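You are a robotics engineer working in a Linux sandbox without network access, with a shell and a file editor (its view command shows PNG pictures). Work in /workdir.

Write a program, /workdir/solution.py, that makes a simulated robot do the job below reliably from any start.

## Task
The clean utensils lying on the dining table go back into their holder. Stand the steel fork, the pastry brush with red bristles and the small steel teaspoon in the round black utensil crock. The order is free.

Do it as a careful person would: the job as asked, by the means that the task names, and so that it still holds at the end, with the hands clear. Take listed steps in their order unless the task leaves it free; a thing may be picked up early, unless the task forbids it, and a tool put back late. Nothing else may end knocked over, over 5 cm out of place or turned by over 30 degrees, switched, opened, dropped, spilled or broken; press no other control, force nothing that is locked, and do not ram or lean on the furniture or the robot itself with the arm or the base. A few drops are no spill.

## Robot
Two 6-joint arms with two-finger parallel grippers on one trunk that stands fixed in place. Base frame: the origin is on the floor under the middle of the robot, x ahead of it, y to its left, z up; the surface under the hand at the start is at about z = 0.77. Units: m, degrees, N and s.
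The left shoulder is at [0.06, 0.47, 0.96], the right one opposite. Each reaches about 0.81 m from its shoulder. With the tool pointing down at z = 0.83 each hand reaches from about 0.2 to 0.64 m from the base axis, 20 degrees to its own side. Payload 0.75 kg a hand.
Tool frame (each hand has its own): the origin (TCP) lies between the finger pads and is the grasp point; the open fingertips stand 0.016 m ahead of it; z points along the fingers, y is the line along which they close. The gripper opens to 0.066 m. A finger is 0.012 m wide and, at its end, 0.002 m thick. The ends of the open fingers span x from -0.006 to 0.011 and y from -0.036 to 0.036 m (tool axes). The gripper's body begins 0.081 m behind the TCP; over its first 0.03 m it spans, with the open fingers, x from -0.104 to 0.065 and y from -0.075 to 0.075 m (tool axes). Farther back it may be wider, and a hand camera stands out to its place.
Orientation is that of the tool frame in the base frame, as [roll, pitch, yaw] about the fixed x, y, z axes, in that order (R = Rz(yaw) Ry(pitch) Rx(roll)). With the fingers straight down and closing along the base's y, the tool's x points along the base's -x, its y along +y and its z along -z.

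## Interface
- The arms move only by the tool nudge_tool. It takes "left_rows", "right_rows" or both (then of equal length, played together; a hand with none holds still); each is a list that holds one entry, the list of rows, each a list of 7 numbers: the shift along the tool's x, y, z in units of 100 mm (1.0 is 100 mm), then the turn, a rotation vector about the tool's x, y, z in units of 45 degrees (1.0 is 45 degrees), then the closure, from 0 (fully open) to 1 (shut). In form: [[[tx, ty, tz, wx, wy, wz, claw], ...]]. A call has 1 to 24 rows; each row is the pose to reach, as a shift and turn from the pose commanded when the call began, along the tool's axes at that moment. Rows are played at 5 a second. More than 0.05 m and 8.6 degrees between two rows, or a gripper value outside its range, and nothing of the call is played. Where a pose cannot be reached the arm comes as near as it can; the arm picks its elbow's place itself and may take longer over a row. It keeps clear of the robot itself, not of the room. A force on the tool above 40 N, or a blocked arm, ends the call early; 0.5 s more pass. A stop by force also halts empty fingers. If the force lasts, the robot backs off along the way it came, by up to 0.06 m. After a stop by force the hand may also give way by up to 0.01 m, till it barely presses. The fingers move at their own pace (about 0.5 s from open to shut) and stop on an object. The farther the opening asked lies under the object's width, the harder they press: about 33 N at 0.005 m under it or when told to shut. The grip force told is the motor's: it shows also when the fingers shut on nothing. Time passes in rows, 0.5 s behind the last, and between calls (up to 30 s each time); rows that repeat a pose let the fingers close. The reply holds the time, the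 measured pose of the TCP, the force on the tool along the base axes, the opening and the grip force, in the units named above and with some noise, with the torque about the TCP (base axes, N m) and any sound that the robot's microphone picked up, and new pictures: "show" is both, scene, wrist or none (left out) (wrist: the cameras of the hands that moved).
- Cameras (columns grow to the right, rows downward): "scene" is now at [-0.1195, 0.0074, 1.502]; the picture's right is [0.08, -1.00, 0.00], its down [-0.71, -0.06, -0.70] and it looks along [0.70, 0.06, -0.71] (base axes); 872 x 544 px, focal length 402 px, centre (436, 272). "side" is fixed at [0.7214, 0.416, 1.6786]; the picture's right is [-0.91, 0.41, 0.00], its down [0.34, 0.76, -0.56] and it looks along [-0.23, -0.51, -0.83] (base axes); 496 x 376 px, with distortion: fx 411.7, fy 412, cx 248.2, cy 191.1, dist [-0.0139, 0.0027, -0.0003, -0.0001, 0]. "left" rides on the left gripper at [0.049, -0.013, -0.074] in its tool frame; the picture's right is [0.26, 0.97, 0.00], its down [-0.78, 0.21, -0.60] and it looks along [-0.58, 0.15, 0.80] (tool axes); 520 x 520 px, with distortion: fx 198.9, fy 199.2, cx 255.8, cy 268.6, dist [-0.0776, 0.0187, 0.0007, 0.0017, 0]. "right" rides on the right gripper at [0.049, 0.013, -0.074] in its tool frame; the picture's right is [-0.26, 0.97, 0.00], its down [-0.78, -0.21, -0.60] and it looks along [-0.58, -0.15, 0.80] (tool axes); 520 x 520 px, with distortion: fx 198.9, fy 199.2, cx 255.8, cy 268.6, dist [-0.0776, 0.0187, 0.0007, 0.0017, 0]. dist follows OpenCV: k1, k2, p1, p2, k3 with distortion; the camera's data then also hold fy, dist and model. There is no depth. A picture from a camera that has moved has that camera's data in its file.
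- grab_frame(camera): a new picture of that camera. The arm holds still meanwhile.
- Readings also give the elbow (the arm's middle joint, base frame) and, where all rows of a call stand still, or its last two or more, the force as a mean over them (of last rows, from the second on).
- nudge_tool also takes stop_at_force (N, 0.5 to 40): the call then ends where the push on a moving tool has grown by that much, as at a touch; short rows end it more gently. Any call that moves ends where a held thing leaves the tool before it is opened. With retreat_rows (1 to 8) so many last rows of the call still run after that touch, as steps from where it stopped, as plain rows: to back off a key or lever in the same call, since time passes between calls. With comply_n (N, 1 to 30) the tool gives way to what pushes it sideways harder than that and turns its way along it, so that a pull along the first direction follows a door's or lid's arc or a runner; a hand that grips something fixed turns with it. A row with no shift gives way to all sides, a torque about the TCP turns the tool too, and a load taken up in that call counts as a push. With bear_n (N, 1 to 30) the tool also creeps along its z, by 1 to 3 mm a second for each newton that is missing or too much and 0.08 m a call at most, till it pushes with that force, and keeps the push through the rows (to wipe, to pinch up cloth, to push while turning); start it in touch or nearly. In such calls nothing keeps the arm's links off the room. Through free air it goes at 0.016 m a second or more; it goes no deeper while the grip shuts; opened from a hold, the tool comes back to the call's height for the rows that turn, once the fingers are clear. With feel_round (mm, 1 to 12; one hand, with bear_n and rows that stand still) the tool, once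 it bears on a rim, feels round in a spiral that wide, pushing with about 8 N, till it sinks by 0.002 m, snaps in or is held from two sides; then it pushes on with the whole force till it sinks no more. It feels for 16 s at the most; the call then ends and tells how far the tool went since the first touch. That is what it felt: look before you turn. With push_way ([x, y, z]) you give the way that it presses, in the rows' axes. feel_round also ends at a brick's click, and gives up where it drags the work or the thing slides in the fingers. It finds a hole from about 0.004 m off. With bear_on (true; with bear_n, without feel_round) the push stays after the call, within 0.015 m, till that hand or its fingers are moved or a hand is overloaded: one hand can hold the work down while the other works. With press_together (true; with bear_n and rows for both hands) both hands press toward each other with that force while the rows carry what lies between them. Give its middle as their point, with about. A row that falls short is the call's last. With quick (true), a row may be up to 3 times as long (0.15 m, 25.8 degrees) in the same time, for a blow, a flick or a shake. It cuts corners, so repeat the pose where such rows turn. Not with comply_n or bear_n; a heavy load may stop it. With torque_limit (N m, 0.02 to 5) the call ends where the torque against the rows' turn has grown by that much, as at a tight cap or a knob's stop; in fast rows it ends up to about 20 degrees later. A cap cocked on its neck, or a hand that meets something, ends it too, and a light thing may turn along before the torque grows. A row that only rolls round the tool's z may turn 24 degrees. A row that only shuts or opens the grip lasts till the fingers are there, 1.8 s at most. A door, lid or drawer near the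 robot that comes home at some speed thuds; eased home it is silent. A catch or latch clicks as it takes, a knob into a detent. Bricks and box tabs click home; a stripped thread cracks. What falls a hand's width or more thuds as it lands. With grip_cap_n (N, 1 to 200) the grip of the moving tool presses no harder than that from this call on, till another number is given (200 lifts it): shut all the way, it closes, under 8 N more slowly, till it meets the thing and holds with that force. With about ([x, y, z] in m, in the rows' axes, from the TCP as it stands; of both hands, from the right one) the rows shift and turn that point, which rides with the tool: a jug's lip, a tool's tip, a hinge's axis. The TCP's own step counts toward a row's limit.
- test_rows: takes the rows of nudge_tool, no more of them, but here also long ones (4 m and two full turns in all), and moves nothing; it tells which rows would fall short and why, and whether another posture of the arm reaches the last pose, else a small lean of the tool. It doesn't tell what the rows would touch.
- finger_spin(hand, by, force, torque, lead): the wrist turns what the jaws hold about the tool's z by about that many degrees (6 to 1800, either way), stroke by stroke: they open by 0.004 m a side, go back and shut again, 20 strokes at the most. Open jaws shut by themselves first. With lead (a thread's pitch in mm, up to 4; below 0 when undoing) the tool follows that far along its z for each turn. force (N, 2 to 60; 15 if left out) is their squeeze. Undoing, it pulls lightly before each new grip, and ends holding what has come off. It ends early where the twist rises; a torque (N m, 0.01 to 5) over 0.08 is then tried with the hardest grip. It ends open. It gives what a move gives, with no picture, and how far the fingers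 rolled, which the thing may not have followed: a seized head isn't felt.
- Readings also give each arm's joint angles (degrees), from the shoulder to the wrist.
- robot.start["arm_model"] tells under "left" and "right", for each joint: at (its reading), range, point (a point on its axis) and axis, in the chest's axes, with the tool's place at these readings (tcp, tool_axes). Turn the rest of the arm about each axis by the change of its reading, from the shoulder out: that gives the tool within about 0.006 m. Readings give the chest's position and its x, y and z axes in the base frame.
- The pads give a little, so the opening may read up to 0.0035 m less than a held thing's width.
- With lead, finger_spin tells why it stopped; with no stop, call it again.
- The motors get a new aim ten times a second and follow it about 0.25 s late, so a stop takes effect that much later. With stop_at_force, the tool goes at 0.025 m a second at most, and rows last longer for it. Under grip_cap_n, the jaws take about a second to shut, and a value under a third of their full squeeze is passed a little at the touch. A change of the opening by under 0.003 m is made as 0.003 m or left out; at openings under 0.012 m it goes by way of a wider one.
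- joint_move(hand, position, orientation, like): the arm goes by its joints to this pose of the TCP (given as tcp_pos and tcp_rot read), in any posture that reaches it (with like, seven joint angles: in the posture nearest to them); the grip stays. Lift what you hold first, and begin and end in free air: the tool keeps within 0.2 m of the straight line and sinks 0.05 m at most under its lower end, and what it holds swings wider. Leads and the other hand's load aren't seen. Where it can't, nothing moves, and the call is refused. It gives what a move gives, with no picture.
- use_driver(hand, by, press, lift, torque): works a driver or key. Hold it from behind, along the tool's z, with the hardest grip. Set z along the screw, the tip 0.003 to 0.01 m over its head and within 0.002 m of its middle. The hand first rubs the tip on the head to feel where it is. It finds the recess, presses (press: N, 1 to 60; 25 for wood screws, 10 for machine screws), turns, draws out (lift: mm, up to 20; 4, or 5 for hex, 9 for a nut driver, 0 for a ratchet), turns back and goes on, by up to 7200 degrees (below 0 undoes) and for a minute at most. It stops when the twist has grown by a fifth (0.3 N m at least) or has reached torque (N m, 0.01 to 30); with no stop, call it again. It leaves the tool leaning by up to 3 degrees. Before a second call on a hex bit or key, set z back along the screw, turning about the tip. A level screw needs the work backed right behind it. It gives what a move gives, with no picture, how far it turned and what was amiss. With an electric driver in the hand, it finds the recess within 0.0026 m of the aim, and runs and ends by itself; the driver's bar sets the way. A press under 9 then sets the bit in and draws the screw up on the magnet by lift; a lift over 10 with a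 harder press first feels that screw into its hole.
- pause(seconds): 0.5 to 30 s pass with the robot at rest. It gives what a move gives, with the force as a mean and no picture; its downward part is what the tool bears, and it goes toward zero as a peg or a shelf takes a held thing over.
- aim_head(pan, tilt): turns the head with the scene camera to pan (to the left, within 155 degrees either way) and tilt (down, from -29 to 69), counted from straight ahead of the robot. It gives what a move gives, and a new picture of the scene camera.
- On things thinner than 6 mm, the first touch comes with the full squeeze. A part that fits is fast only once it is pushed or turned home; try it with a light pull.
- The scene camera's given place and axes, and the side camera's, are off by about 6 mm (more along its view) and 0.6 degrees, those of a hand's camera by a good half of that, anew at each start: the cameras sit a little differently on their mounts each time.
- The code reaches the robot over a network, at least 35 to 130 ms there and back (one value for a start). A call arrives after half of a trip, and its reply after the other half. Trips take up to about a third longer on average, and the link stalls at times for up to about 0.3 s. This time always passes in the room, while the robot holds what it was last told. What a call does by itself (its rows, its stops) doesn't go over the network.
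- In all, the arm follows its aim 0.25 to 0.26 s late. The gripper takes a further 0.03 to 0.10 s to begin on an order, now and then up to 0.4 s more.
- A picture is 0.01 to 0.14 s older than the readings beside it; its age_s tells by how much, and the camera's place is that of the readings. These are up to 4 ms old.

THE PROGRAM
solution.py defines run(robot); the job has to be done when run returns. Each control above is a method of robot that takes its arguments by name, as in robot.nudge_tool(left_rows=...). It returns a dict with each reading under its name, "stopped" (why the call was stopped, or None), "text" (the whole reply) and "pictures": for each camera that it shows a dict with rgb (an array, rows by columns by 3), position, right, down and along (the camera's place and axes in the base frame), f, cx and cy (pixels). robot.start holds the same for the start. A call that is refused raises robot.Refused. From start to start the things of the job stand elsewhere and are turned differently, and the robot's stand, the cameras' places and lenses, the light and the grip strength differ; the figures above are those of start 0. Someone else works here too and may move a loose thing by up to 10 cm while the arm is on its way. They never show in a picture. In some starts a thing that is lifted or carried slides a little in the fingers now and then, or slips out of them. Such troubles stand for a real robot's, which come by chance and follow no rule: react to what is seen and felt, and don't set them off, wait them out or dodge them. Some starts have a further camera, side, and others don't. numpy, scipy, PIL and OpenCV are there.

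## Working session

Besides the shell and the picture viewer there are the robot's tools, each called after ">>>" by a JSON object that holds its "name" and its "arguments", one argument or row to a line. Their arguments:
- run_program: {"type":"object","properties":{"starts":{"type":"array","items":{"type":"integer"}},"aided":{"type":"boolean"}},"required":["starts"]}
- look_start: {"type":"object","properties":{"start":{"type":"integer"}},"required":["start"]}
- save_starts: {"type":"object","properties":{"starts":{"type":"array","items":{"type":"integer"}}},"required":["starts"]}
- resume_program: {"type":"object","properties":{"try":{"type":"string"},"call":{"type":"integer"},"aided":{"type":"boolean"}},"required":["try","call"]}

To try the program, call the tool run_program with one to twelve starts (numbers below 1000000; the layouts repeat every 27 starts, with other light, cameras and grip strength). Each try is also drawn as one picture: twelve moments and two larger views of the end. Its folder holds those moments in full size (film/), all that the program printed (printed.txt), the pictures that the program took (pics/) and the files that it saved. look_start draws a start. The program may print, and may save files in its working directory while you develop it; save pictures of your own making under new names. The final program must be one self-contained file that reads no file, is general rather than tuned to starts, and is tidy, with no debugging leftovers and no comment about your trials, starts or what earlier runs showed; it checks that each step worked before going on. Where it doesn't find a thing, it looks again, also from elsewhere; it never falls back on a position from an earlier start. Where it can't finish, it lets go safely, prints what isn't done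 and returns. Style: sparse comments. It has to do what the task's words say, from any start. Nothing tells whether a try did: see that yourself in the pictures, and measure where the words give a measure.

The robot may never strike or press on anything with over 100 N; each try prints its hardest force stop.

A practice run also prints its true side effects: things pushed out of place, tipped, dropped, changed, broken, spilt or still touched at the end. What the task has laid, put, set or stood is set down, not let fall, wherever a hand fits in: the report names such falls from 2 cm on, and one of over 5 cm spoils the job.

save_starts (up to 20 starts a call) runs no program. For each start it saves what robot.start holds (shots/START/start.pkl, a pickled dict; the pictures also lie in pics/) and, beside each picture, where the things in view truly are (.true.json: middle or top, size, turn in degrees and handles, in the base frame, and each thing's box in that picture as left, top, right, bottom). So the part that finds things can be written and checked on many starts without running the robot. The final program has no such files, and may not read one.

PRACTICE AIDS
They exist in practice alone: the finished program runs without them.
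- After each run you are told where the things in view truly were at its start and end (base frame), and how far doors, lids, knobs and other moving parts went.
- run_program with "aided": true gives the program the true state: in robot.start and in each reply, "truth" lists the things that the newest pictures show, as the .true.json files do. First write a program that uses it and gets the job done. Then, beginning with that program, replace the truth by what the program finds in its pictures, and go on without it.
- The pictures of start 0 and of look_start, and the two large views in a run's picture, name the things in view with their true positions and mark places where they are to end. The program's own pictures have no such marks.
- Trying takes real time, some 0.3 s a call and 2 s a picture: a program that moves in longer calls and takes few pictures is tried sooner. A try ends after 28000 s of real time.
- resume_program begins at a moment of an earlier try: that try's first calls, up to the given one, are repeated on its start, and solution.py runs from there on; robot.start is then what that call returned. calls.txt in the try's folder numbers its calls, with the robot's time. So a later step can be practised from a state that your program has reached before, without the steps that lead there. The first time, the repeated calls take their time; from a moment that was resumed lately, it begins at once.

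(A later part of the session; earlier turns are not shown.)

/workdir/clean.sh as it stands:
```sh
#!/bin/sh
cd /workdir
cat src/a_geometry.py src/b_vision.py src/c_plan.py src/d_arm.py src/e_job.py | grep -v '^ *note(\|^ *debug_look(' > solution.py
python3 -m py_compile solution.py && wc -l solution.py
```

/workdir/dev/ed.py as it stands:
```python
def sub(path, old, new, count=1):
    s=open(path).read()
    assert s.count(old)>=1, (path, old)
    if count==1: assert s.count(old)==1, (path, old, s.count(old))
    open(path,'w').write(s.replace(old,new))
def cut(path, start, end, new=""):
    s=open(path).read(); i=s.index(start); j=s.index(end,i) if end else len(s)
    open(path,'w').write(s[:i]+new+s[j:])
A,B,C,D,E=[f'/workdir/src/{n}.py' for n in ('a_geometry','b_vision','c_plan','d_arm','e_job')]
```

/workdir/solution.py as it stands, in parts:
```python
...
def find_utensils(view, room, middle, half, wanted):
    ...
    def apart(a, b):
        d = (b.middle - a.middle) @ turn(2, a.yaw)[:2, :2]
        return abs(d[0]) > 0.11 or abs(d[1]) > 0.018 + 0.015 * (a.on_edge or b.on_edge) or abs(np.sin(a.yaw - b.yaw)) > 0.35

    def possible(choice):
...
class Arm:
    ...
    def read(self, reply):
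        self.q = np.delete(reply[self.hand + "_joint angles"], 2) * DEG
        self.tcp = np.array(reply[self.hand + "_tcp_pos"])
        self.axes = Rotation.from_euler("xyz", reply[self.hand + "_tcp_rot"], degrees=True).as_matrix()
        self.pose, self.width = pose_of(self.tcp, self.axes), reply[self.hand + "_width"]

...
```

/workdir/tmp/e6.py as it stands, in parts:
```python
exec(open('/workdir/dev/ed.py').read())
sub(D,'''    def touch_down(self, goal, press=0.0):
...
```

```bash
cd /workdir && sed -n 1030,1345p solution.py
```

```text
        self.aim = self.q if reply["stopped"] else aim

    def rest_at(self, pose):
        self.hop(inverse(self.hand, pose))
        self.way = np.zeros(6)
        self.bias -= self.bias[1:].mean(0) / 2


class Job:
    def __init__(self, robot):
        self.robot, self.room, self.crock = robot, None, None
        self.surveyed, self.offsets, self.doubted = {}, [], []
        self.arms = {hand: Arm(robot, hand) for hand in SIDE}
        self.todo, self.tries, self.sought, self.stood = list(KINDS), dict.fromkeys(KINDS, 0), set(), set()

    def travel(self, arm, goal, pace=1.0):
        hold = arm.load.hold if arm.load else None
        arm.follow(route(self.room, arm.hand, arm.pose, goal, max(arm.opening, arm.width), hold), pace)

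    def clear_hands(self):
        """Put back whatever is still held and take both hands out of the way."""
        for arm in self.arms.values():
            if arm.load and arm.width > 0.003:
                self.lay_down(arm, arm.load.pose)
            arm.load = None
            if arm.pose[2] < 0.84:
                arm.grip(max(arm.opening, 0.03))
                arm.move([arm.pose + 0.05 * UP], 0.5)
            rest = np.array([0.27, -0.45 * SIDE[arm.hand], 1.12, 0, 0, 0])
            if norm(arm.pose[:3] - rest[:3]) > 0.02:
                if self.room:
                    self.travel(arm, rest)
                arm.rest_at(rest)

    def survey(self):
        for pan, tilt in ((0, 47), (-20, 38), (20, 38)):
            view = self.robot.aim_head(pan=pan, tilt=tilt)["pictures"]["scene"]
            self.crock, score = find_crock(view, (0.62, 0), (0.28, 0.56))
            if score > CROCK_SHOWS:
                break
        else:
            raise Trouble("the crock is not to be seen")
        room = self.room = self.room or Room(find_table(view))
        bottle = find_bottle(view, room)
        room.crock, room.bottle = self.crock, room.bottle if bottle is None else bottle
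        room.lying = find_utensils(view, room, (0.55, room.middle), 0.5, self.todo)
        self.surveyed = dict(room.lying)
        self.todo = [name for name in KINDS if name not in self.stood or name in room.lying]

    def search(self, name):
        """Look for a utensil with the hands' cameras: on both sides of the crock, then over the open table."""
        room = self.room
        away = np.arctan2(room.crock[1], room.crock[0])
        spots = [room.crock + 0.08 * unit(away) + 0.16 * unit(away + side * np.pi / 2) for side in (1, -1)]
        for spot in spots + [np.array([0.55, room.middle + y]) for y in (0.2, -0.2)]:
            arm = self.arms["left" if spot[1] > 0.05 else "right"]
            heading = bearing(arm.hand, spot)
            arm.opening = FULL_OPENING
            self.travel(arm, within_reach(arm.hand, poses(spot - 0.03 * unit(heading), 1.1, heading, 20 * DEG)))
            found = find_utensils(arm.look(), room, spot, 0.25, self.todo)
            self.clear_hands()
            if name in found:
                room.lying[name] = found[name]
                return
        self.sought.add(name)

    def sight(self, arm, name, pose):
        """Come over the utensil and find it with the hand's camera."""
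        room, expected = self.room, self.room.lying[name].middle
        arm.opening = FULL_OPENING
        self.travel(arm, pose + 0.09 * UP)
        seen = find_utensils(arm.look(), room, expected, 0.07, self.todo).get(name)
        if seen is None:
            room.misses.append(expected)
            raise Trouble("it is not where it was seen")
        room.shift(np.clip(seen.middle - expected, -0.02, 0.02))
        room.lying[name] = seen

    def look_closely(self, arm, name, by_end, table=TABLE):
        """Refine the utensil's place, if enough of it shows; False if nothing does."""
        best = refine(arm.look(), name, self.room.lying[name], table, by_end)
        if best.score > PART_SHOWS:
            self.room.lying[name] = best
        return best.score > GONE

    def close_in(self, arm, name, pose, by_end=False):
        """Come close and see that it is still there; as glare can hide it, each place is doubted only once."""
        place = self.room.lying[name].middle
        arm.move([pose + 0.07 * UP, pose + 0.03 * UP], 0.4)
        if not self.look_closely(arm, name, by_end) and all(norm(place - xy) > 0.015 for xy in self.doubted):
            self.doubted.append(place)
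            raise Trouble("it is no longer there")

    def rake(self, name, step):
        arm = self.arms[step.hand]

        def goal():
            thing = self.room.lying[name]
            return table_poses(thing.middle + turn(2, thing.yaw)[:2, :2] @ step.spot, *step.pose[3:5])

        self.sight(arm, name, step.pose)
        self.close_in(arm, name, goal())
        arm.grip(0)
        arm.settle(goal() + 0.018 * UP)
        arm.touch_down(goal())
        start = arm.pose - 0.005 * UP
        arm.move([start, start + [*step.stroke, 0, 0, 0, 0]], 0.2, False)
        arm.move([arm.pose + 0.08 * UP], 0.5, False)

    def refit(self, grasp, angles):
        """The grasp on the utensil as it is now seen that is most like this one."""
        def change(other):
            difference = other.pose - grasp.pose
            return np.abs(wrap(difference[3:])).sum() / (8 * DEG) + norm(difference[:2]) / 0.03

        options = grasps(self.room, grasp.hand, grasp.hold.name, self.room.lying[grasp.hold.name], angles)
        best = min(options, key=lambda option: option.cost + change(option), default=None)
        if best is None or change(best) > 6 or best.cost > grasp.cost + 6:
            raise Trouble("it cannot be taken as planned")
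        return best

    def pick(self, grasp, angles):
        """Take the utensil, aiming with the hand's camera."""
        arm, room, name = self.arms[grasp.hand], self.room, grasp.hold.name
        kind, by_end = KINDS[name], angles is not CARRY_ANGLES
        self.sight(arm, name, grasp.pose)
        grasp = self.refit(grasp, angles)
        arm.opening = grasp.opening
        self.close_in(arm, name, grasp.pose, by_end)
        grasp = self.refit(grasp, angles)
        goal, inset, arm.opening = grasp.pose, grasp.hold.inset, grasp.opening
        for _ in range(3):
            arm.settle(goal + 0.018 * UP)
            arm.touch_down(goal)
            self.look_closely(arm, name, by_end, TABLE + min(arm.pose[2] - goal[2], 0.005))
            thing = room.lying[name]
            goal = table_poses(thing.middle + (inset - kind.length / 2) * unit(thing.yaw), goal[3], goal[4])
            ahead, aside = (arm.pose[:2] - goal[:2]) @ turn(2, thing.yaw)[:2, :2]
            astride = abs(aside) < max(0.6 * grasp.slack, 0.004)
            if astride and -min(inset - 0.013, 0.3 * inset) < ahead < max(0.007, 0.3 * inset):
                break
            arm.move([arm.pose + 0.018 * UP], 0.3, False)
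        else:
            raise Trouble("the fingers do not come down beside it")
        arm.grip(0)
        if not 0.003 < arm.width < max(kind.widths) + 0.008:
            room.misses.append(room.lying[name].middle)
            raise Trouble("the fingers missed it")
        raised = EDGE_SLOPE * (name == BRUSH and arm.width < 0.013)
        angle = np.sign(grasp.hold.angle) * (np.pi / 2 + raised) - arm.pose[4]
        arm.load = grasp._replace(hold=Hold(name, inset + ahead, angle))
        room.brush_handled |= name == BRUSH
        room.standing.pop(name, None)
        self.stood.discard(name)
        if name in self.surveyed and norm(offset := thing.middle - self.surveyed[name].middle) < 0.03:
            self.offsets.append(offset)
        room.misses.clear()
        self.sought.clear()
        arm.move([arm.pose + 0.04 * UP], 0.4, False)
        arm.check_load()
        return arm

    def lay_down(self, arm, goal):
        self.travel(arm, goal + 0.04 * UP, 0.6)
        arm.check_load()
        arm.touch_down(goal)
        arm.let_go(0.026)
        arm.move([arm.pose + 0.07 * UP], 0.5)

    def relay(self, step):
        """Lay the utensil where it can be taken by the end of its handle."""
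        arm = self.pick(step.grasp, CARRY_ANGLES)
        goal = staging(self.room, arm.load, step.taker, step.angles)[1]
        if goal is None:
            raise Trouble("there is no free place to lay it")
        self.lay_down(arm, goal)

    def fetch(self, name, step):
        """Draw the utensil near with the tool, then bring the drooping tool back high above its own place."""
        arm = self.pick(step.grasp, step.angles)
        rake = fetching(self.room, name, arm.hand, arm.load.hold)
        if rake is None:
            raise Trouble("it is beyond the tool's reach")
        self.travel(arm, rake.pose + 0.04 * UP, 0.7)
        arm.move([rake.pose + 0.01 * UP], 0.3)
        stroke, low = np.pad(rake.stroke, (0, 4)), rake.pose - 0.008 * UP
        arm.move([low + 0.1 * stroke, low + stroke], 0.25, False)
        arm.move([arm.pose + 0.08 * UP], 0.4, False)
        self.travel(arm, arm.load.pose + 0.12 * UP, 0.7)

    def crock_for_hand(self):
        """The crock's place, corrected by how the head's camera has misjudged the utensils picked so far."""
        return self.crock + [-0.005, 0] + 0.7 * np.median(self.offsets or [[0, 0]], 0)

    def crock_moved(self):
        crock, score = find_crock(self.robot.grab_frame(camera="scene")["pictures"]["scene"], self.crock, (0.13, 0.13))
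        moved = score > CROCK_SHOWS and norm(crock - self.crock) > 0.012
        if moved:
            self.crock = crock
            self.room.crock = self.crock_for_hand()
        return moved

    def way_in(self, arm, like=None):
        way = release(self.room, arm.hand, arm.load.hold, like)
        if way is None:
            raise Trouble("there is no way into the crock")
        return way

    def stand(self, step):
        arm, room = self.pick(step.grasp, step.angles), self.room
        room.crock = self.crock_for_hand()
        name, way, rise = arm.load.hold.name, self.way_in(arm), 0.0

        def level(share):
            return lowered(way, share) + rise * UP

        self.travel(arm, way.top, 0.7)
        if self.crock_moved():
            way = self.way_in(arm)
            self.travel(arm, way.top, 0.7)
        try:
            for shares in ([0.35, 0.6], [0.6, 0.8, 0.87]):
                arm.move([level(share) for share in shares], 0.4)
                rim = find_rim(arm.look(), room.crock)
                if rim is not None:
                    ahead = np.sign(way.pose[4]) * unit(way.pose[3])
                    room.crock = (self.crock_for_hand() + rim[:2] - 0.007 * ahead) / 2
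                    rise, way = np.clip(rim[2] - RIM, -0.006, 0.008), self.way_in(arm, way.pose)
                elif shares[-1] == 0.6 and self.crock_moved():
                    raise Trouble("the crock has been moved")
            for tries_left in (2, 1, 0):
                arm.settle(level(0.87))
                if arm.pose[2] > level(0.87)[2] + 0.0075:
                    room.blocked.append(way.foot)
                    raise Trouble("it catches on the crock")
                arm.move([level(1)], 0.15, False)
                arm.check_load()
                if arm.pose[2] < level(1)[2] + 0.015 or not tries_left:
                    break
                # It rests on one of the others.
                room.blocked.append(way.foot)
                arm.move([level(0.78)], 0.3, False)
                way = self.way_in(arm, way.pose)
                arm.move([level(0.78), level(0.87)], 0.3)
            arm.let_go(0.011)
            self.todo.remove(name)
            self.stood.add(name)
        finally:
            if not arm.load or arm.width < 0.003:
                room.standing[name] = way
            arm.move([level(0) if arm.load else arm.pose + 0.1 * UP], 0.4, False)

    def advance(self, name):
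        """Take the next step with this utensil; False if there is none."""
        room = self.room
        if name not in room.lying and name not in self.sought:
            self.search(name)
        if name not in room.lying:
            return False
        step = plan(room, name)
        if isinstance(step, Rake):
            self.tries[name] += 1
            room.failed.append(step.pose)
            self.rake(name, step)
        elif step:
            try:
                if step.taker:
                    self.relay(step)
                elif step.grasp.hold.name == name:
                    self.stand(step)
                else:
                    self.tries[name] += 1
                    self.fetch(name, step)
            except Trouble:
                room.failed.append(step.grasp.pose)
                raise
        return step is not None

    def step(self):
        """Go on with one of the utensils, putting off the tool and those that keep giving trouble."""
        for name in sorted(self.todo, key=lambda name: self.tries[name] // 4 + (name == BRUSH)):
            try:
                if self.tries[name] < 12 and self.advance(name):
                    return True
            except (Trouble, self.robot.Refused) as trouble:
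                print(f"{name}: {str(trouble).split(';')[0]}")
                self.tries[name] += 1
                return True
        return False

    def report(self):
        for name in self.todo:
            if self.room and name in self.room.lying:
                print(f"Not done: the {name} still lies on the table.")
            elif self.room and name in self.room.standing:
                print(f"Not sure: the {name} slipped in the crock's mouth and is not on the table.")
            else:
                print(f"Not done: the {name} is not to be seen.")
        if not self.todo:
            print("The teaspoon, the fork and the pastry brush are in the crock.")


def run(robot):
    job = Job(robot)
    for steps_left in range(36, -3, -1):
        try:
            job.clear_hands()
            job.survey()
            if steps_left <= 0 or not job.step():
                break
        except (Trouble, robot.Refused) as trouble:
            print(str(trouble).split(";")[0])
    job.report()
```

```bash
cd /workdir && sed -n 345,440p solution.py
```

```text
        sides = np.linspace(circle(places, CROCK_TOP, near_half), foot, 10, axis=1)[:, :-1]
        wall = darker(np.concatenate([sides[:, :, 0], foot, sides[:, ::-1, -1]], 1), reach + 1)[:, 1:-1]
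        mouth = darker(circle(places, MOUTH), reach)
        return 0.6 * mouth.mean(-1) + 0.4 * wall.mean(-1) - 500 * (places[:, 2] - RIM) ** 2

    places = plane(middle, half, 0.008, RIM).reshape(-1, 3)
    place, _ = climb(lambda p: score(p, 0.008 / pixel), places[score(places, 0.008 / pixel).argmax()], 0.003, 1)
    place, best = climb(lambda p: score(p, max(0.0022 / pixel, 1.2)), place, 0.002, 3)
    return place[:2], best


def find_rim(view, guess):
    """The middle of the crock's rim as the hand's camera sees it from close by, or None if too little of it shows."""
    if view["position"][2] < RIM + 0.06:
        return None
    maps = shades(view)

    def edges(places, reach):
        """How the rim's outer edge shows against the room, and its inner edge against the dark inside."""
        rims = np.array([circle(places, radius, np.linspace(2 * np.pi, 0, 72, False)) for radius in (CROCK_TOP, MOUTH)])
        inside, outside = across_outline(view, maps, rims, reach)
        contrast = np.maximum(outside - inside, 0)[..., :2].sum(-1)
        contrast[0, np.sum((view["position"] - rims[0]) * (rims[0] - places[:, None]), -1) > 0] = np.nan
        return contrast ** 2 / (1 + contrast ** 2)

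    def score(places, reach):
        astray = norm((places - [*guess, RIM]) * [2, 2, 8])
        return np.nan_to_num(edges(places, reach), nan=0.4).mean((0, 2)) - astray ** 2

    places = np.vstack([plane(guess, (0.036, 0.036), 0.004, RIM + dz).reshape(-1, 3) for dz in (-0.008, 0, 0.008)])
    places = places[np.argsort(-score(places, 7))[:8]]
    fits = [climb(lambda p: score(p, 4) + score(p, 2), place, 0.002, 3) for place in places]
    place = max(fits, key=lambda fit: fit[1])[0]
    shown = edges(place[None], 3)
    return place if np.nansum(shown) > 30 and np.nanmean(shown) > 0.5 else None


def outline_of(kind):
    """Points round the utensil: along it from its middle, and across it."""
    s, half = kind.stations, np.array(kind.widths) / 2
    corners = np.column_stack([np.r_[s, s[::-1], 0] - kind.length / 2, np.r_[half, -half[::-1], half[0]]])
    way = np.append(0, np.cumsum(norm(np.diff(corners, axis=0) * [1, 2])))
    return np.column_stack([np.interp(np.linspace(0, way[-1], 100, False), way, c) for c in corners.T])


def edge_contrast(step, red=False):
    """How much a step from the wood to a utensil shows: steel and the brush's handle are less red."""
    return np.abs(step[..., 0]) + np.where(red, 0.7 * np.abs(step[..., 1]), np.maximum(-step[..., 1], 0))


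def rough_places(view, maps, room, middle, half, step=0.002):
    """For each utensil, places (x, y, yaw) where both of its long edges show, best first."""
    points = plane(middle, (half + 0.11,) * 2, step, TABLE + 0.004)
    flat = sample(maps[..., :2], project(view, points))
    size, border = len(flat), round(0.11 / step)
    centre, inner = np.full(2, (size - 1) / 2), size - 2 * border
    if half > 0.1:
        from_edge = room.inside(points[::4, ::4, :2]).repeat(4, 0).repeat(4, 1)[:size, :size]
        flat[(from_edge < 0.005) | (points[..., 0] > FAR)] = np.nan

    def shifted(image, rows, columns):
        return image[border - 2 + rows:, border + columns:][:inner, :inner]

    found = {name: [] for name in KINDS}
    for yaw in np.arange(0, 180, 4) * DEG:
        spin = turn(2, yaw)[:2, :2]
        turned = cv2.warpAffine(flat, np.column_stack([spin[::-1], centre - spin[::-1] @ centre]), (size, size),
                                flags=cv2.WARP_INVERSE_MAP | cv2.INTER_LINEAR, borderValue=(np.nan,) * 4)
        steps = turned[:-3] - turned[3:]
        left, right = saturate(edge_contrast(steps)), saturate(edge_contrast(-steps))
        for (name, kind), way in itertools.product(KINDS.items(), (1, -1)):
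            s = np.linspace(0.006, min(kind.length - 0.008, 0.165), 16)
            offsets = np.column_stack([way * (s - kind.length / 2), width_at(kind, s) / 2])
            score = sum(np.minimum(shifted(left, r, c), shifted(right, -r, c))
                        for c, r in np.round(offsets / step).astype(int))
            for _ in range(3):
                r, c = np.unravel_index(score.argmax(), score.shape)
                xy = middle + step * spin @ ([c + border, r + border - 0.5] - centre)
                found[name].append((-score[r, c], *xy, yaw + np.pi * (way < 0)))
                score[max(r - 8, 0):r + 9, max(c - 15, 0):c + 16] = 0
    for name, places in found.items():
        found[name] = []
        for _, *place in sorted(places)[:150]:
            if all(norm(np.subtract(place, p)[:2]) > 0.018 or abs(wrap(place[2] - p[2])) > 0.3 for p in found[name]):
                found[name].append(place)
    return found


Lying = namedtuple("Lying", "middle yaw score on_edge", defaults=[False])


def fit_utensil(view, maps, name, guess, on_edge=False, table=TABLE, part=np.inf):
    """Fit the place, turn and apparent size of the utensil's outline, or of this much of its handle, to the edges."""
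    kind = ON_EDGE if on_edge else KINDS[name]
    local, brush = outline_of(kind), name == BRUSH
    weights = local[:, 0] + kind.length / 2 < part
```

```bash
cd /workdir && python3 - <<'E'
exec(open('/workdir/dev/ed.py').read())
sub(B,"""        return abs(d[0]) > 0.11 or abs(d[1]) > 0.018 + 0.015 * (a.on_edge or b.on_edge) or abs(np.sin(a.yaw - b.yaw)) > 0.35
""","""        beside = abs(d[1]) > 0.018 + 0.015 * (a.on_edge or b.on_edge)
        return beside or abs(d[0]) > 0.11 or abs(np.sin(a.yaw - b.yaw)) > 0.35
""")
E
./clean.sh; python3 tmp/unused.py; awk 'length>120' solution.py; grep -n "note(\|debug_look(\|open(\|pickle\|truth" solution.py; python3 -c "import ast;ast.parse(open('solution.py').read())"; cp solution.py old/v026_clean.py; rm -rf old/v026_src; cp -r src old/v026_src; grep -n "" runs/055_start332/printed.txt | head -30
```

```text
1343 solution.py
unused def run
undefined set()
1:teaspoon: it is no longer there
2:teaspoon: there is no way into the crock
3:teaspoon: the fingers missed it
4:The teaspoon, the fork and the pastry brush are in the crock.
```

>>> {"name": "run_program", "arguments": {
  "starts": [800,801,802,803,804,805,806,807,808,809,810,811]
}}

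```text
start 800: the program ran to its end; ended at 372 s after 173 calls; force stops 0; side effects: none; picture: runs/056_start800/film.png
truly, at the start (base frame, m): teaspoon middle [0.708, 0.308, 0.772], turned 71.0 degrees; utensil crock middle [0.657, -0.135, 0.855], turned 13.0 degrees; pastry brush middle [0.476, 0.15, 0.776], turned 172.0 degrees; fork middle [0.473, 0.013, 0.772], turned 67.0 degrees
truly, at the end (base frame, m): teaspoon middle [0.699, -0.118, 0.837], turned -169.0 degrees; utensil crock middle [0.657, -0.135, 0.855], turned 13.0 degrees; pastry brush middle [0.628, -0.162, 0.873], turned 61.0 degrees; fork middle [0.655, -0.087, 0.863], turned -125.0 degrees
teaspoon: the fingers missed it
teaspoon: stopped in row 8 (left hand): the held thing left the tool
The teaspoon, the fork and the pastry brush are in the crock.

start 801: the program ran to its end; ended at 491 s after 220 calls; force stops 2, the hardest at 40 N; side effects: none; picture: runs/056_start801/film.png
truly, at the start (base frame, m): teaspoon middle [0.637, 0.18, 0.772], turned -58.0 degrees; utensil crock middle [0.572, -0.061, 0.855], turned -23.0 degrees; pastry brush middle [0.46, 0.149, 0.776], turned 16.0 degrees; fork middle [0.53, 0.076, 0.772], turned 180.0 degrees
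truly, at the end (base frame, m): teaspoon middle [0.573, -0.013, 0.838], turned -85.0 degrees; utensil crock middle [0.572, -0.061, 0.855], turned -23.0 degrees; pastry brush middle [0.524, -0.054, 0.876], turned -17.0 degrees; fork middle [0.614, -0.084, 0.862], turned 177.0 degrees
teaspoon: stopped in row 8 (right hand): the held thing left the tool
teaspoon: it catches on the crock
fork: stopped in row 9 (left hand): the held thing left the tool
The teaspoon, the fork and the pastry brush are in the crock.

start 802: the program ran to its end; ended at 291 s after 135 calls; force stops 0; side effects: none; picture: runs/056_start802/film.png
truly, at the start (base frame, m): teaspoon middle [0.67, 0.317, 0.772], turned -2.0 degrees; utensil crock middle [0.57, -0.283, 0.855], turned 141.0 degrees; pastry brush middle [0.569, 0.127, 0.776], turned 168.0 degrees; fork middle [0.459, -0.025, 0.772], turned 121.0 degrees
truly, at the end (base frame, m): teaspoon middle [0.598, -0.318, 0.837], turned 121.0 degrees; utensil crock middle [0.57, -0.283, 0.855], turned 141.0 degrees; pastry brush middle [0.538, -0.256, 0.874], turned -78.0 degrees; fork middle [0.59, -0.256, 0.859], turned -138.0 degrees
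The teaspoon, the fork and the pastry brush are in the crock.

start 803: the program ran to its end; ended at 332 s after 154 calls; force stops 0; side effects: none; picture: runs/056_start803/film.png
truly, at the start (base frame, m): teaspoon middle [0.486, 0.227, 0.772], turned 156.0 degrees; utensil crock middle [0.583, -0.156, 0.855], turned -161.0 degrees; pastry brush middle [0.6, 0.105, 0.776], turned 180.0 degrees; fork middle [0.611, 0.043, 0.772], turned -172.0 degrees
truly, at the end (base frame, m): teaspoon middle [0.62, -0.174, 0.835], turned 177.0 degrees; utensil crock middle [0.583, -0.156, 0.855], turned -161.0 degrees; pastry brush middle [0.594, -0.2, 0.874], turned 150.0 degrees; fork middle [0.568, -0.121, 0.86], turned -93.0 degrees
The teaspoon, the fork and the pastry brush are in the crock.

start 804: the program ran to its end; ended at 327 s after 147 calls; force stops 0; side effects: none; picture: runs/056_start804/film.png
truly, at the start (base frame, m): teaspoon middle [0.624, 0.259, 0.772], turned -73.0 degrees; utensil crock middle [0.719, -0.249, 0.855], turned -88.0 degrees; pastry brush middle [0.466, 0.04, 0.776], turned 16.0 degrees; fork middle [0.549, -0.08, 0.772], turned 180.0 degrees
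truly, at the end (base frame, m): teaspoon middle [0.748, -0.215, 0.837], turned -112.0 degrees; utensil crock middle [0.719, -0.249, 0.855], turned -88.0 degrees; pastry brush middle [0.679, -0.237, 0.874], turned -6.0 degrees; fork middle [0.754, -0.265, 0.861], turned -176.0 degrees
The teaspoon, the fork and the pastry brush are in the crock.

start 805: the program ran to its end; ended at 312 s after 145 calls; force stops 0; side effects: none; picture: runs/056_start805/film.png
truly, at the start (base frame, m): teaspoon middle [0.518, 0.274, 0.772], turned -32.0 degrees; utensil crock middle [0.49, -0.186, 0.855], turned -170.0 degrees; pastry brush middle [0.627, 0.108, 0.776], turned -165.0 degrees; fork middle [0.432, -0.048, 0.772], turned 6.0 degrees
truly, at the end (base frame, m): teaspoon middle [0.503, -0.222, 0.836], turned 113.0 degrees; utensil crock middle [0.49, -0.186, 0.855], turned -170.0 degrees; pastry brush middle [0.446, -0.164, 0.875], turned -70.0 degrees; fork middle [0.521, -0.162, 0.861], turned -175.0 degrees
The teaspoon, the fork and the pastry brush are in the crock.

start 806: the program ran to its end; ended at 306 s after 141 calls; force stops 0; side effects: none; picture: runs/056_start806/film.png
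truly, at the start (base frame, m): teaspoon middle [0.579, 0.138, 0.772], turned 151.0 degrees; utensil crock middle [0.744, -0.285, 0.855], turned -43.0 degrees; pastry brush middle [0.491, -0.037, 0.776], turned 177.0 degrees; fork middle [0.546, -0.197, 0.772], turned 99.0 degrees
truly, at the end (base frame, m): teaspoon middle [0.778, -0.305, 0.836], turned 173.0 degrees; utensil crock middle [0.744, -0.285, 0.855], turned -43.0 degrees; pastry brush middle [0.756, -0.332, 0.876], turned 163.0 degrees; fork middle [0.769, -0.26, 0.86], turned -149.0 degrees
pastry brush: it is no longer there
The teaspoon, the fork and the pastry brush are in the crock.

start 807: the program ran to its end; ended at 422 s after 203 calls; force stops 0; side effects: none; picture: runs/056_start807/film.png
truly, at the start (base frame, m): teaspoon middle [0.533, 0.252, 0.772], turned -152.0 degrees; utensil crock middle [0.712, -0.169, 0.855], turned -20.0 degrees; pastry brush middle [0.488, 0.123, 0.776], turned -4.0 degrees; fork middle [0.649, 0.084, 0.772], turned 73.0 degrees
truly, at the end (base frame, m): teaspoon middle [0.682, -0.195, 0.836], turned 27.0 degrees; utensil crock middle [0.712, -0.169, 0.855], turned -20.0 degrees; pastry brush middle [0.68, -0.147, 0.872], turned -2.0 degrees; fork middle [0.754, -0.156, 0.861], turned -130.0 degrees
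teaspoon: stopped in row 13 (right hand): the held thing left the tool
fork: stopped in row 4 (left hand): the held thing left the tool
The teaspoon, the fork and the pastry brush are in the crock.

start 808: the program ran to its end; ended at 237 s after 115 calls; force stops 0; side effects: none; picture: runs/056_start808/film.png
truly, at the start (base frame, m): teaspoon middle [0.563, 0.171, 0.772], turned 76.0 degrees; utensil crock middle [0.557, -0.378, 0.855], turned -56.0 degrees; pastry brush middle [0.544, -0.068, 0.776], turned -27.0 degrees; fork middle [0.484, -0.177, 0.772], turned 10.0 degrees
truly, at the end (base frame, m): teaspoon middle [0.532, -0.413, 0.838], turned 89.0 degrees; utensil crock middle [0.557, -0.378, 0.855], turned -56.0 degrees; pastry brush middle [0.536, -0.343, 0.874], turned -100.0 degrees; fork middle [0.589, -0.392, 0.86], turned 168.0 degrees
fork: it is no longer there
The teaspoon, the fork and the pastry brush are in the crock.

start 809: the program ran to its end; ended at 325 s after 158 calls; force stops 0; side effects: none; picture: runs/056_start809/film.png
truly, at the start (base frame, m): teaspoon middle [0.444, 0.283, 0.772], turned -12.0 degrees; utensil crock middle [0.549, -0.212, 0.855], turned 123.0 degrees; pastry brush middle [0.444, 0.126, 0.776], turned -179.0 degrees; fork middle [0.367, -0.051, 0.772], turned 71.0 degrees
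truly, at the end (base frame, m): teaspoon middle [0.529, -0.178, 0.836], turned -66.0 degrees; utensil crock middle [0.549, -0.212, 0.855], turned 123.0 degrees; pastry brush middle [0.505, -0.219, 0.875], turned -11.0 degrees; fork middle [0.59, -0.224, 0.861], turned -180.0 degrees
teaspoon: it is no longer there
The teaspoon, the fork and the pastry brush are in the crock.

start 810: the program ran to its end; ended at 349 s after 172 calls; force stops 0; side effects: none; picture: runs/056_start810/film.png
truly, at the start (base frame, m): teaspoon middle [0.548, 0.199, 0.772], turned 177.0 degrees; utensil crock middle [0.749, -0.179, 0.855], turned 138.0 degrees; pastry brush middle [0.493, 0.031, 0.776], turned 8.0 degrees; fork middle [0.585, -0.17, 0.772], turned -93.0 degrees
truly, at the end (base frame, m): teaspoon middle [0.731, -0.218, 0.836], turned 40.0 degrees; utensil crock middle [0.749, -0.179, 0.855], turned 138.0 degrees; pastry brush middle [0.748, -0.226, 0.875], turned 55.0 degrees; fork middle [0.699, -0.149, 0.864], turned 1.0 degrees
teaspoon: the fingers missed it
teaspoon: stopped in row 3 (left hand): the held thing left the tool
The teaspoon, the fork and the pastry brush are in the crock.

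start 811: the program ran to its end; ended at 445 s after 198 calls; force stops 0; side effects: none; picture: runs/056_start811/film.png
truly, at the start (base frame, m): teaspoon middle [0.563, 0.194, 0.772], turned 1.0 degrees; utensil crock middle [0.695, -0.258, 0.855], turned 123.0 degrees; pastry brush middle [0.618, 0.058, 0.776], turned -180.0 degrees; fork middle [0.458, -0.103, 0.772], turned 177.0 degrees
truly, at the end (base frame, m): teaspoon middle [0.742, -0.261, 0.838], turned 178.0 degrees; utensil crock middle [0.695, -0.258, 0.855], turned 124.0 degrees; pastry brush middle [0.671, -0.287, 0.873], turned 51.0 degrees; fork middle [0.704, -0.214, 0.861], turned -124.0 degrees
pastry brush: stopped in row 8 (left hand): the held thing left the tool
pastry brush: stopped in row 11 (left hand): the held thing left the tool
The teaspoon, the fork and the pastry brush are in the crock.
```

View /workdir/runs/056_start801/film.png

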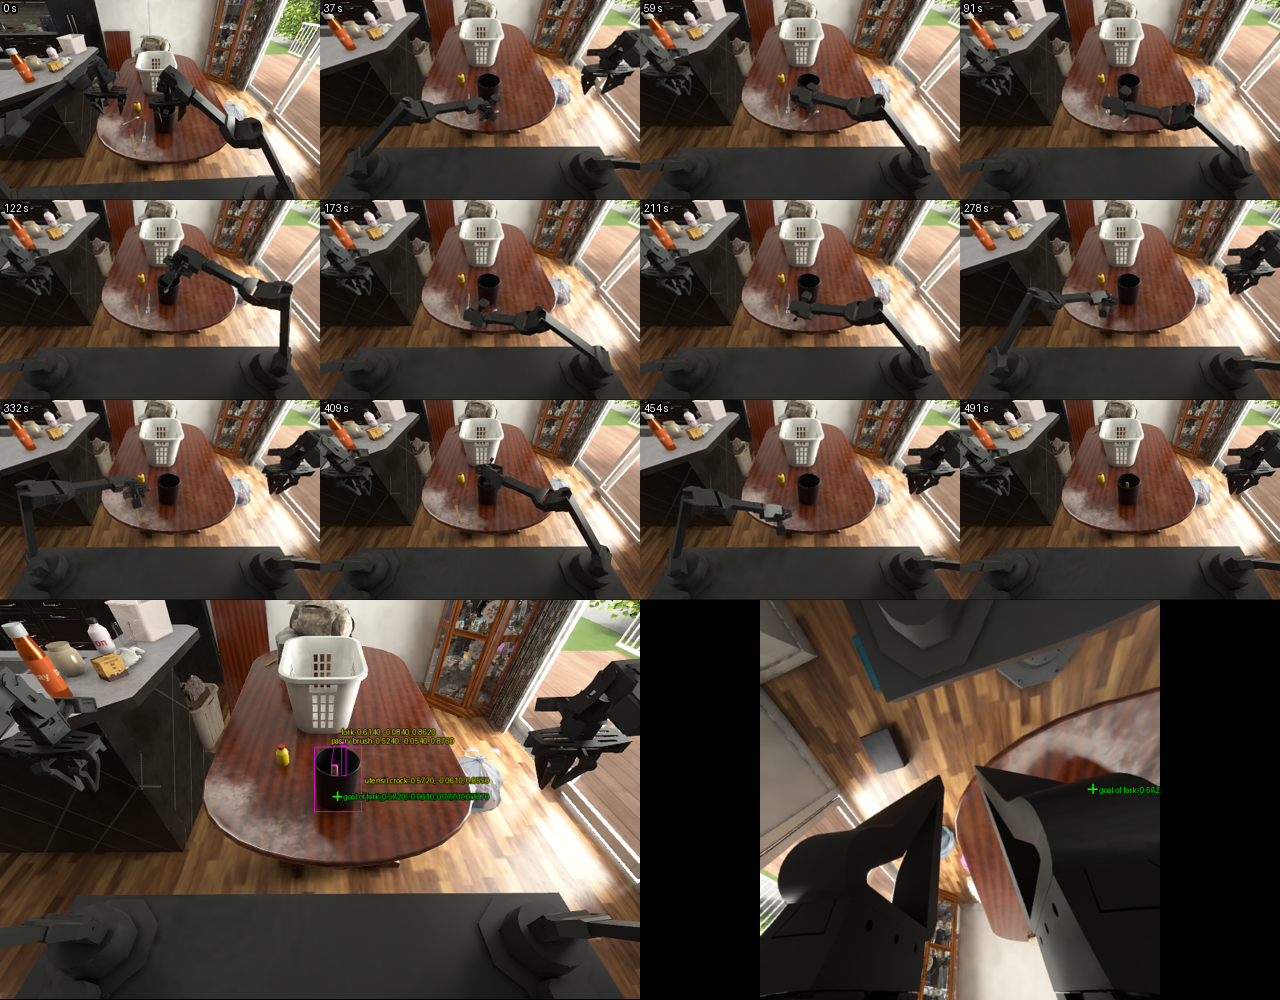

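View /workdir/runs/056_start811/film.png

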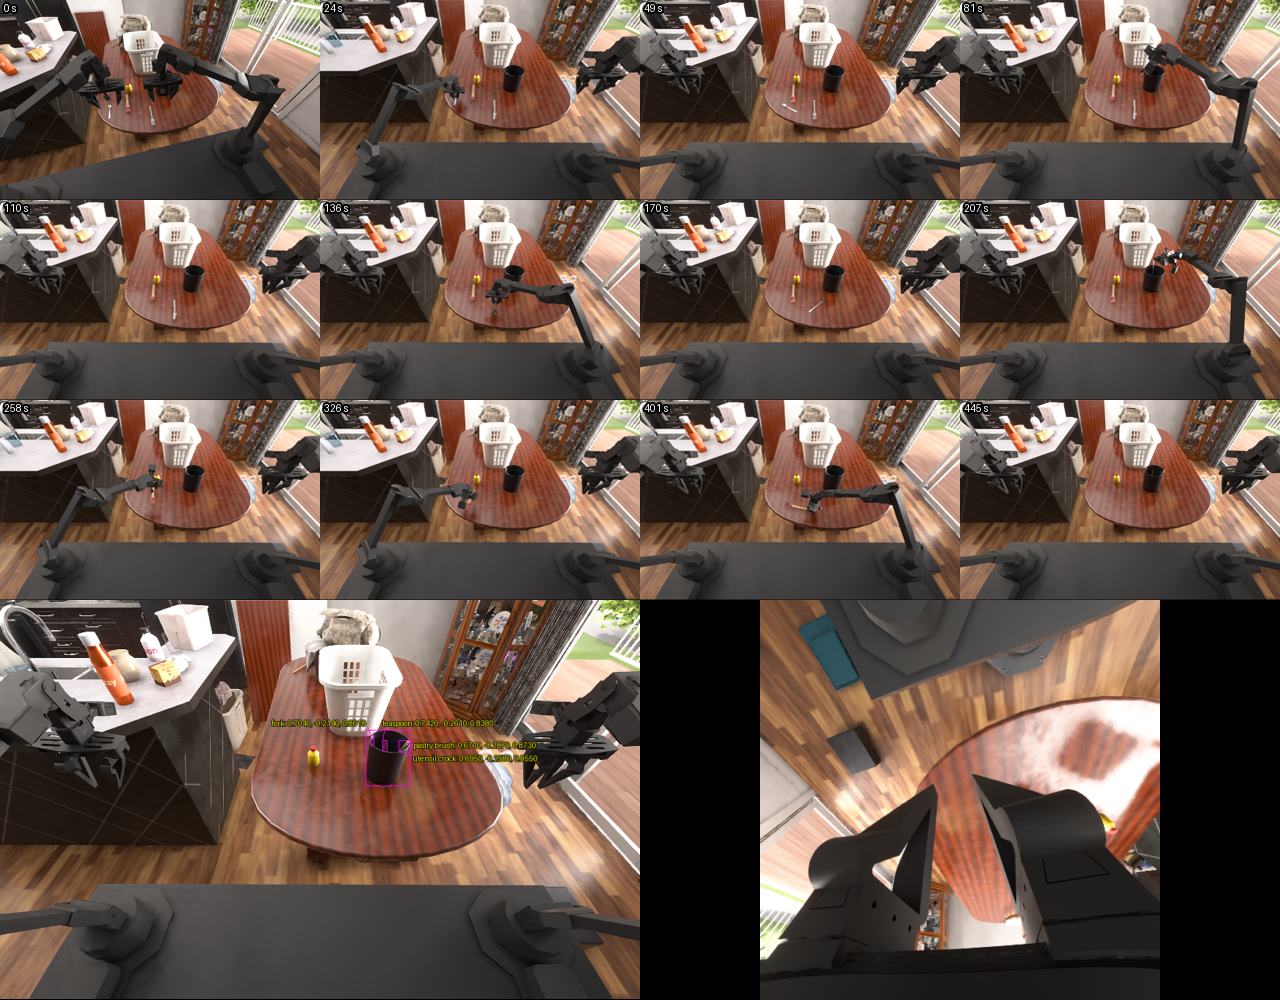

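```bash
cd /workdir && ls runs/056_start801 runs/056_start801/film; grep -n -i "stop\|force\|left the" runs/056_start801/calls.txt | head -20; head -5 runs/056_start801/calls.txt
```

```text
runs/056_start801:
calls.txt
film
film.png
pics
printed.txt
solution.py

runs/056_start801/film:
00_0s.png
01_37s.png
02_59s.png
03_91s.png
04_122s.png
05_173s.png
06_211s.png
07_278s.png
08_332s.png
09_409s.png
10_454s.png
11_491s.png
1 2.3 s joint_move
2 4.0 s joint_move
3 5.2 s aim_head
4 12.5 s nudge_tool
5 12.6 s grab_frame
```

>>> {"name": "run_program", "arguments": {
  "starts": [812,813,814,815,816,817,818,819,820,821,822,823]
}}

```text
start 812: the program ran to its end; ended at 303 s after 145 calls; force stops 0; side effects: none; picture: runs/057_start812/film.png
truly, at the start (base frame, m): teaspoon middle [0.43, 0.147, 0.772], turned 123.0 degrees; utensil crock middle [0.772, -0.229, 0.855], turned 94.0 degrees; pastry brush middle [0.622, 0.093, 0.776], turned 38.0 degrees; fork middle [0.503, -0.083, 0.772], turned 159.0 degrees
truly, at the end (base frame, m): teaspoon middle [0.733, -0.24, 0.836], turned 2.0 degrees; utensil crock middle [0.772, -0.229, 0.855], turned 94.0 degrees; pastry brush middle [0.741, -0.198, 0.873], turned -10.0 degrees; fork middle [0.756, -0.274, 0.862], turned 76.0 degrees
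pastry brush: it cannot be taken as planned
The teaspoon, the fork and the pastry brush are in the crock.

start 813: the program ran to its end; ended at 327 s after 164 calls; force stops 0; side effects: none; picture: runs/057_start813/film.png
truly, at the start (base frame, m): teaspoon middle [0.576, 0.291, 0.772], turned -2.0 degrees; utensil crock middle [0.647, -0.264, 0.855], turned 171.0 degrees; pastry brush middle [0.488, 0.145, 0.776], turned -37.0 degrees; fork middle [0.617, -0.044, 0.772], turned -154.0 degrees
truly, at the end (base frame, m): teaspoon middle [0.68, -0.236, 0.836], turned -148.0 degrees; utensil crock middle [0.647, -0.264, 0.855], turned 171.0 degrees; pastry brush middle [0.612, -0.242, 0.874], turned -41.0 degrees; fork middle [0.664, -0.3, 0.859], turned 151.0 degrees
teaspoon: it is no longer there
The teaspoon, the fork and the pastry brush are in the crock.

start 814: the program ran to its end; ended at 391 s after 189 calls; force stops 0; side effects: none; picture: runs/057_start814/film.png
truly, at the start (base frame, m): teaspoon middle [0.434, 0.233, 0.772], turned 73.0 degrees; utensil crock middle [0.609, -0.21, 0.855], turned -169.0 degrees; pastry brush middle [0.406, 0.087, 0.776], turned 167.0 degrees; fork middle [0.379, -0.147, 0.772], turned -148.0 degrees
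truly, at the end (base frame, m): teaspoon middle [0.651, -0.235, 0.838], turned 155.0 degrees; utensil crock middle [0.609, -0.21, 0.855], turned -169.0 degrees; pastry brush middle [0.588, -0.243, 0.877], turned 74.0 degrees; fork middle [0.616, -0.165, 0.862], turned -112.0 degrees
fork: stopped in row 8 (right hand): the held thing left the tool
fork: stopped in row 7 (right hand): the held thing left the tool
The teaspoon, the fork and the pastry brush are in the crock.

start 815: the program ran to its end; ended at 339 s after 164 calls; force stops 0; side effects: none; picture: runs/057_start815/film.png
truly, at the start (base frame, m): teaspoon middle [0.657, 0.367, 0.772], turned -102.0 degrees; utensil crock middle [0.595, -0.196, 0.855], turned 104.0 degrees; pastry brush middle [0.434, 0.228, 0.776], turned 75.0 degrees; fork middle [0.639, 0.117, 0.772], turned -152.0 degrees
truly, at the end (base frame, m): teaspoon middle [0.626, -0.221, 0.834], turned 172.0 degrees; utensil crock middle [0.595, -0.196, 0.855], turned 104.0 degrees; pastry brush middle [0.595, -0.242, 0.873], turned 143.0 degrees; fork middle [0.579, -0.155, 0.861], turned -97.0 degrees
The teaspoon, the fork and the pastry brush are in the crock.

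start 816: the program ran to its end; ended at 321 s after 144 calls; force stops 0; side effects: none; picture: runs/057_start816/film.png
truly, at the start (base frame, m): teaspoon middle [0.658, 0.212, 0.772], turned -67.0 degrees; utensil crock middle [0.723, -0.258, 0.855], turned -31.0 degrees; pastry brush middle [0.621, 0.066, 0.776], turned 160.0 degrees; fork middle [0.415, -0.026, 0.772], turned 86.0 degrees
truly, at the end (base frame, m): teaspoon middle [0.749, -0.226, 0.836], turned -125.0 degrees; utensil crock middle [0.723, -0.258, 0.855], turned -31.0 degrees; pastry brush middle [0.681, -0.248, 0.875], turned -19.0 degrees; fork middle [0.756, -0.284, 0.86], turned 175.0 degrees
The teaspoon, the fork and the pastry brush are in the crock.

start 817: the program ran to its end; ended at 294 s after 133 calls; force stops 0; side effects: none; picture: runs/057_start817/film.png
truly, at the start (base frame, m): teaspoon middle [0.501, 0.113, 0.772], turned 125.0 degrees; utensil crock middle [0.617, -0.31, 0.855], turned -102.0 degrees; pastry brush middle [0.551, 0.009, 0.776], turned 176.0 degrees; fork middle [0.47, -0.109, 0.772], turned -25.0 degrees
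truly, at the end (base frame, m): teaspoon middle [0.647, -0.334, 0.836], turned 138.0 degrees; utensil crock middle [0.617, -0.31, 0.855], turned -102.0 degrees; pastry brush middle [0.623, -0.343, 0.872], turned 125.0 degrees; fork middle [0.627, -0.271, 0.861], turned -127.0 degrees
The teaspoon, the fork and the pastry brush are in the crock.

start 818: the program ran to its end; ended at 252 s after 130 calls; force stops 0; side effects: none; picture: runs/057_start818/film.png
truly, at the start (base frame, m): teaspoon middle [0.579, 0.228, 0.772], turned -16.0 degrees; utensil crock middle [0.69, -0.077, 0.855], turned -67.0 degrees; pastry brush middle [0.551, 0.075, 0.776], turned -96.0 degrees; fork middle [0.457, -0.088, 0.772], turned 96.0 degrees
truly, at the end (base frame, m): teaspoon middle [0.645, -0.065, 0.837], turned -10.0 degrees; utensil crock middle [0.69, -0.077, 0.855], turned -67.0 degrees; pastry brush middle [0.658, -0.04, 0.876], turned -16.0 degrees; fork middle [0.707, -0.125, 0.862], turned 92.0 degrees
The teaspoon, the fork and the pastry brush are in the crock.

start 819: the program ran to its end; ended at 275 s after 133 calls; force stops 0; side effects: none; picture: runs/057_start819/film.png
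truly, at the start (base frame, m): teaspoon middle [0.617, 0.299, 0.772], turned -56.0 degrees; utensil crock middle [0.696, -0.192, 0.855], turned -139.0 degrees; pastry brush middle [0.505, 0.102, 0.776], turned 8.0 degrees; fork middle [0.43, -0.036, 0.772], turned 16.0 degrees
truly, at the end (base frame, m): teaspoon middle [0.727, -0.16, 0.837], turned -155.0 degrees; utensil crock middle [0.696, -0.192, 0.855], turned -139.0 degrees; pastry brush middle [0.653, -0.177, 0.875], turned -15.0 degrees; fork middle [0.735, -0.195, 0.86], turned 173.0 degrees
The teaspoon, the fork and the pastry brush are in the crock.

start 820: the program ran to its end; ended at 229 s after 112 calls; force stops 0; side effects: none; picture: runs/057_start820/film.png
truly, at the start (base frame, m): teaspoon middle [0.479, 0.272, 0.772], turned 56.0 degrees; utensil crock middle [0.529, -0.232, 0.855], turned -11.0 degrees; pastry brush middle [0.558, 0.084, 0.776], turned 64.0 degrees; fork middle [0.437, -0.064, 0.772], turned 10.0 degrees
truly, at the end (base frame, m): teaspoon middle [0.5, -0.196, 0.838], turned -64.0 degrees; utensil crock middle [0.529, -0.232, 0.855], turned -12.0 degrees; pastry brush middle [0.515, -0.273, 0.873], turned 97.0 degrees; fork middle [0.615, -0.158, 0.852], turned 60.0 degrees
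teaspoon: it is no longer there
The teaspoon, the fork and the pastry brush are in the crock.

start 821: the program ran to its end; ended at 311 s after 145 calls; force stops 0; side effects: none; picture: runs/057_start821/film.png
truly, at the start (base frame, m): teaspoon middle [0.409, 0.139, 0.772], turned -172.0 degrees; utensil crock middle [0.457, -0.147, 0.855], turned -90.0 degrees; pastry brush middle [0.442, 0.055, 0.776], turned -2.0 degrees; fork middle [0.46, -0.017, 0.772], turned 177.0 degrees
truly, at the end (base frame, m): teaspoon middle [0.433, -0.115, 0.836], turned -40.0 degrees; utensil crock middle [0.457, -0.147, 0.855], turned -90.0 degrees; pastry brush middle [0.496, -0.151, 0.874], turned -180.0 degrees; fork middle [0.453, -0.105, 0.861], turned -66.0 degrees
fork: it is no longer there
The teaspoon, the fork and the pastry brush are in the crock.

start 822: the program ran to its end; ended at 695 s after 262 calls; force stops 1, the hardest at 40 N; side effects: none; picture: runs/057_start822/film.png
truly, at the start (base frame, m): teaspoon middle [0.686, 0.251, 0.772], turned 55.0 degrees; utensil crock middle [0.613, -0.056, 0.855], turned 168.0 degrees; pastry brush middle [0.49, 0.214, 0.776], turned -27.0 degrees; fork middle [0.41, 0.118, 0.772], turned -176.0 degrees
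truly, at the end (base frame, m): teaspoon middle [0.65, -0.039, 0.836], turned -177.0 degrees; utensil crock middle [0.613, -0.056, 0.855], turned 168.0 degrees; pastry brush middle [0.593, -0.004, 0.877], turned -80.0 degrees; fork middle [0.565, -0.054, 0.862], turned -11.0 degrees
teaspoon: it is no longer there
teaspoon: it is not where it was seen
teaspoon: it is not where it was seen
teaspoon: it is not where it was seen
fork: it is not where it was seen
fork: it is not where it was seen
fork: it is not where it was seen
fork: it is not where it was seen
teaspoon: it is not where it was seen
teaspoon: it is not where it was seen
teaspoon: it is not where it was seen
teaspoon: it is not where it was seen
fork: it is not where it was seen
fork: it is not where it was seen
fork: it is not where it was seen
fork: it is not where it was seen
pastry brush: stopped in row 7 (left hand): the held thing left the tool
teaspoon: it is not where it was seen
teaspoon: it is not where it was seen
teaspoon: it is not where it was seen
teaspoon: it is not where it was seen
fork: it is not where it was seen
fork: it is not where it was seen
fork: it is not where it was seen
fork: it is not where it was seen
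Not done: the teaspoon still lies on the table.
Not done: the fork still lies on the table.

start 823: the program ran to its end; ended at 385 s after 181 calls; force stops 0; side effects: none; picture: runs/057_start823/film.png
truly, at the start (base frame, m): teaspoon middle [0.545, 0.216, 0.772], turned 21.0 degrees; utensil crock middle [0.594, -0.265, 0.855], turned 123.0 degrees; pastry brush middle [0.648, 0.107, 0.776], turned -161.0 degrees; fork middle [0.608, -0.063, 0.772], turned -153.0 degrees
truly, at the end (base frame, m): teaspoon middle [0.592, -0.227, 0.836], turned -101.0 degrees; utensil crock middle [0.593, -0.267, 0.855], turned 122.0 degrees; pastry brush middle [0.554, -0.261, 0.872], turned -24.0 degrees; fork middle [0.618, -0.296, 0.86], turned 147.0 degrees
fork: the fingers missed it
The teaspoon, the fork and the pastry brush are in the crock.
```

>>> {"name": "run_program", "arguments": {
  "starts": [824,825,826]
}}

```text
start 824: the program ran to its end; ended at 217 s after 109 calls; force stops 0; side effects: none; picture: runs/058_start824/film.png
truly, at the start (base frame, m): teaspoon middle [0.528, 0.146, 0.772], turned -173.0 degrees; utensil crock middle [0.587, -0.323, 0.855], turned 159.0 degrees; pastry brush middle [0.433, -0.031, 0.776], turned -32.0 degrees; fork middle [0.594, -0.153, 0.772], turned 16.0 degrees
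truly, at the end (base frame, m): teaspoon middle [0.593, -0.364, 0.836], turned 121.0 degrees; utensil crock middle [0.587, -0.323, 0.855], turned 159.0 degrees; pastry brush middle [0.561, -0.299, 0.872], turned -79.0 degrees; fork middle [0.597, -0.282, 0.861], turned -122.0 degrees
The teaspoon, the fork and the pastry brush are in the crock.

start 825: the program ran to its end; ended at 253 s after 132 calls; force stops 0; side effects: none; picture: runs/058_start825/film.png
truly, at the start (base frame, m): teaspoon middle [0.539, 0.095, 0.772], turned 86.0 degrees; utensil crock middle [0.516, -0.356, 0.855], turned 89.0 degrees; pastry brush middle [0.609, -0.041, 0.776], turned 177.0 degrees; fork middle [0.43, -0.151, 0.772], turned -89.0 degrees
truly, at the end (base frame, m): teaspoon middle [0.503, -0.317, 0.836], turned -68.0 degrees; utensil crock middle [0.516, -0.356, 0.855], turned 89.0 degrees; pastry brush middle [0.508, -0.4, 0.873], turned 120.0 degrees; fork middle [0.53, -0.398, 0.862], turned 114.0 degrees
The teaspoon, the fork and the pastry brush are in the crock.

start 826: the program ran to its end; ended at 278 s after 133 calls; force stops 0; side effects: none; picture: runs/058_start826/film.png
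truly, at the start (base frame, m): teaspoon middle [0.486, 0.235, 0.772], turned 1.0 degrees; utensil crock middle [0.741, -0.221, 0.855], turned 22.0 degrees; pastry brush middle [0.678, 0.135, 0.776], turned 156.0 degrees; fork middle [0.453, 0.068, 0.772], turned 69.0 degrees
truly, at the end (base frame, m): teaspoon middle [0.771, -0.194, 0.837], turned -153.0 degrees; utensil crock middle [0.741, -0.221, 0.855], turned 22.0 degrees; pastry brush middle [0.696, -0.206, 0.875], turned -19.0 degrees; fork middle [0.769, -0.245, 0.86], turned 166.0 degrees
The teaspoon, the fork and the pastry brush are in the crock.
```

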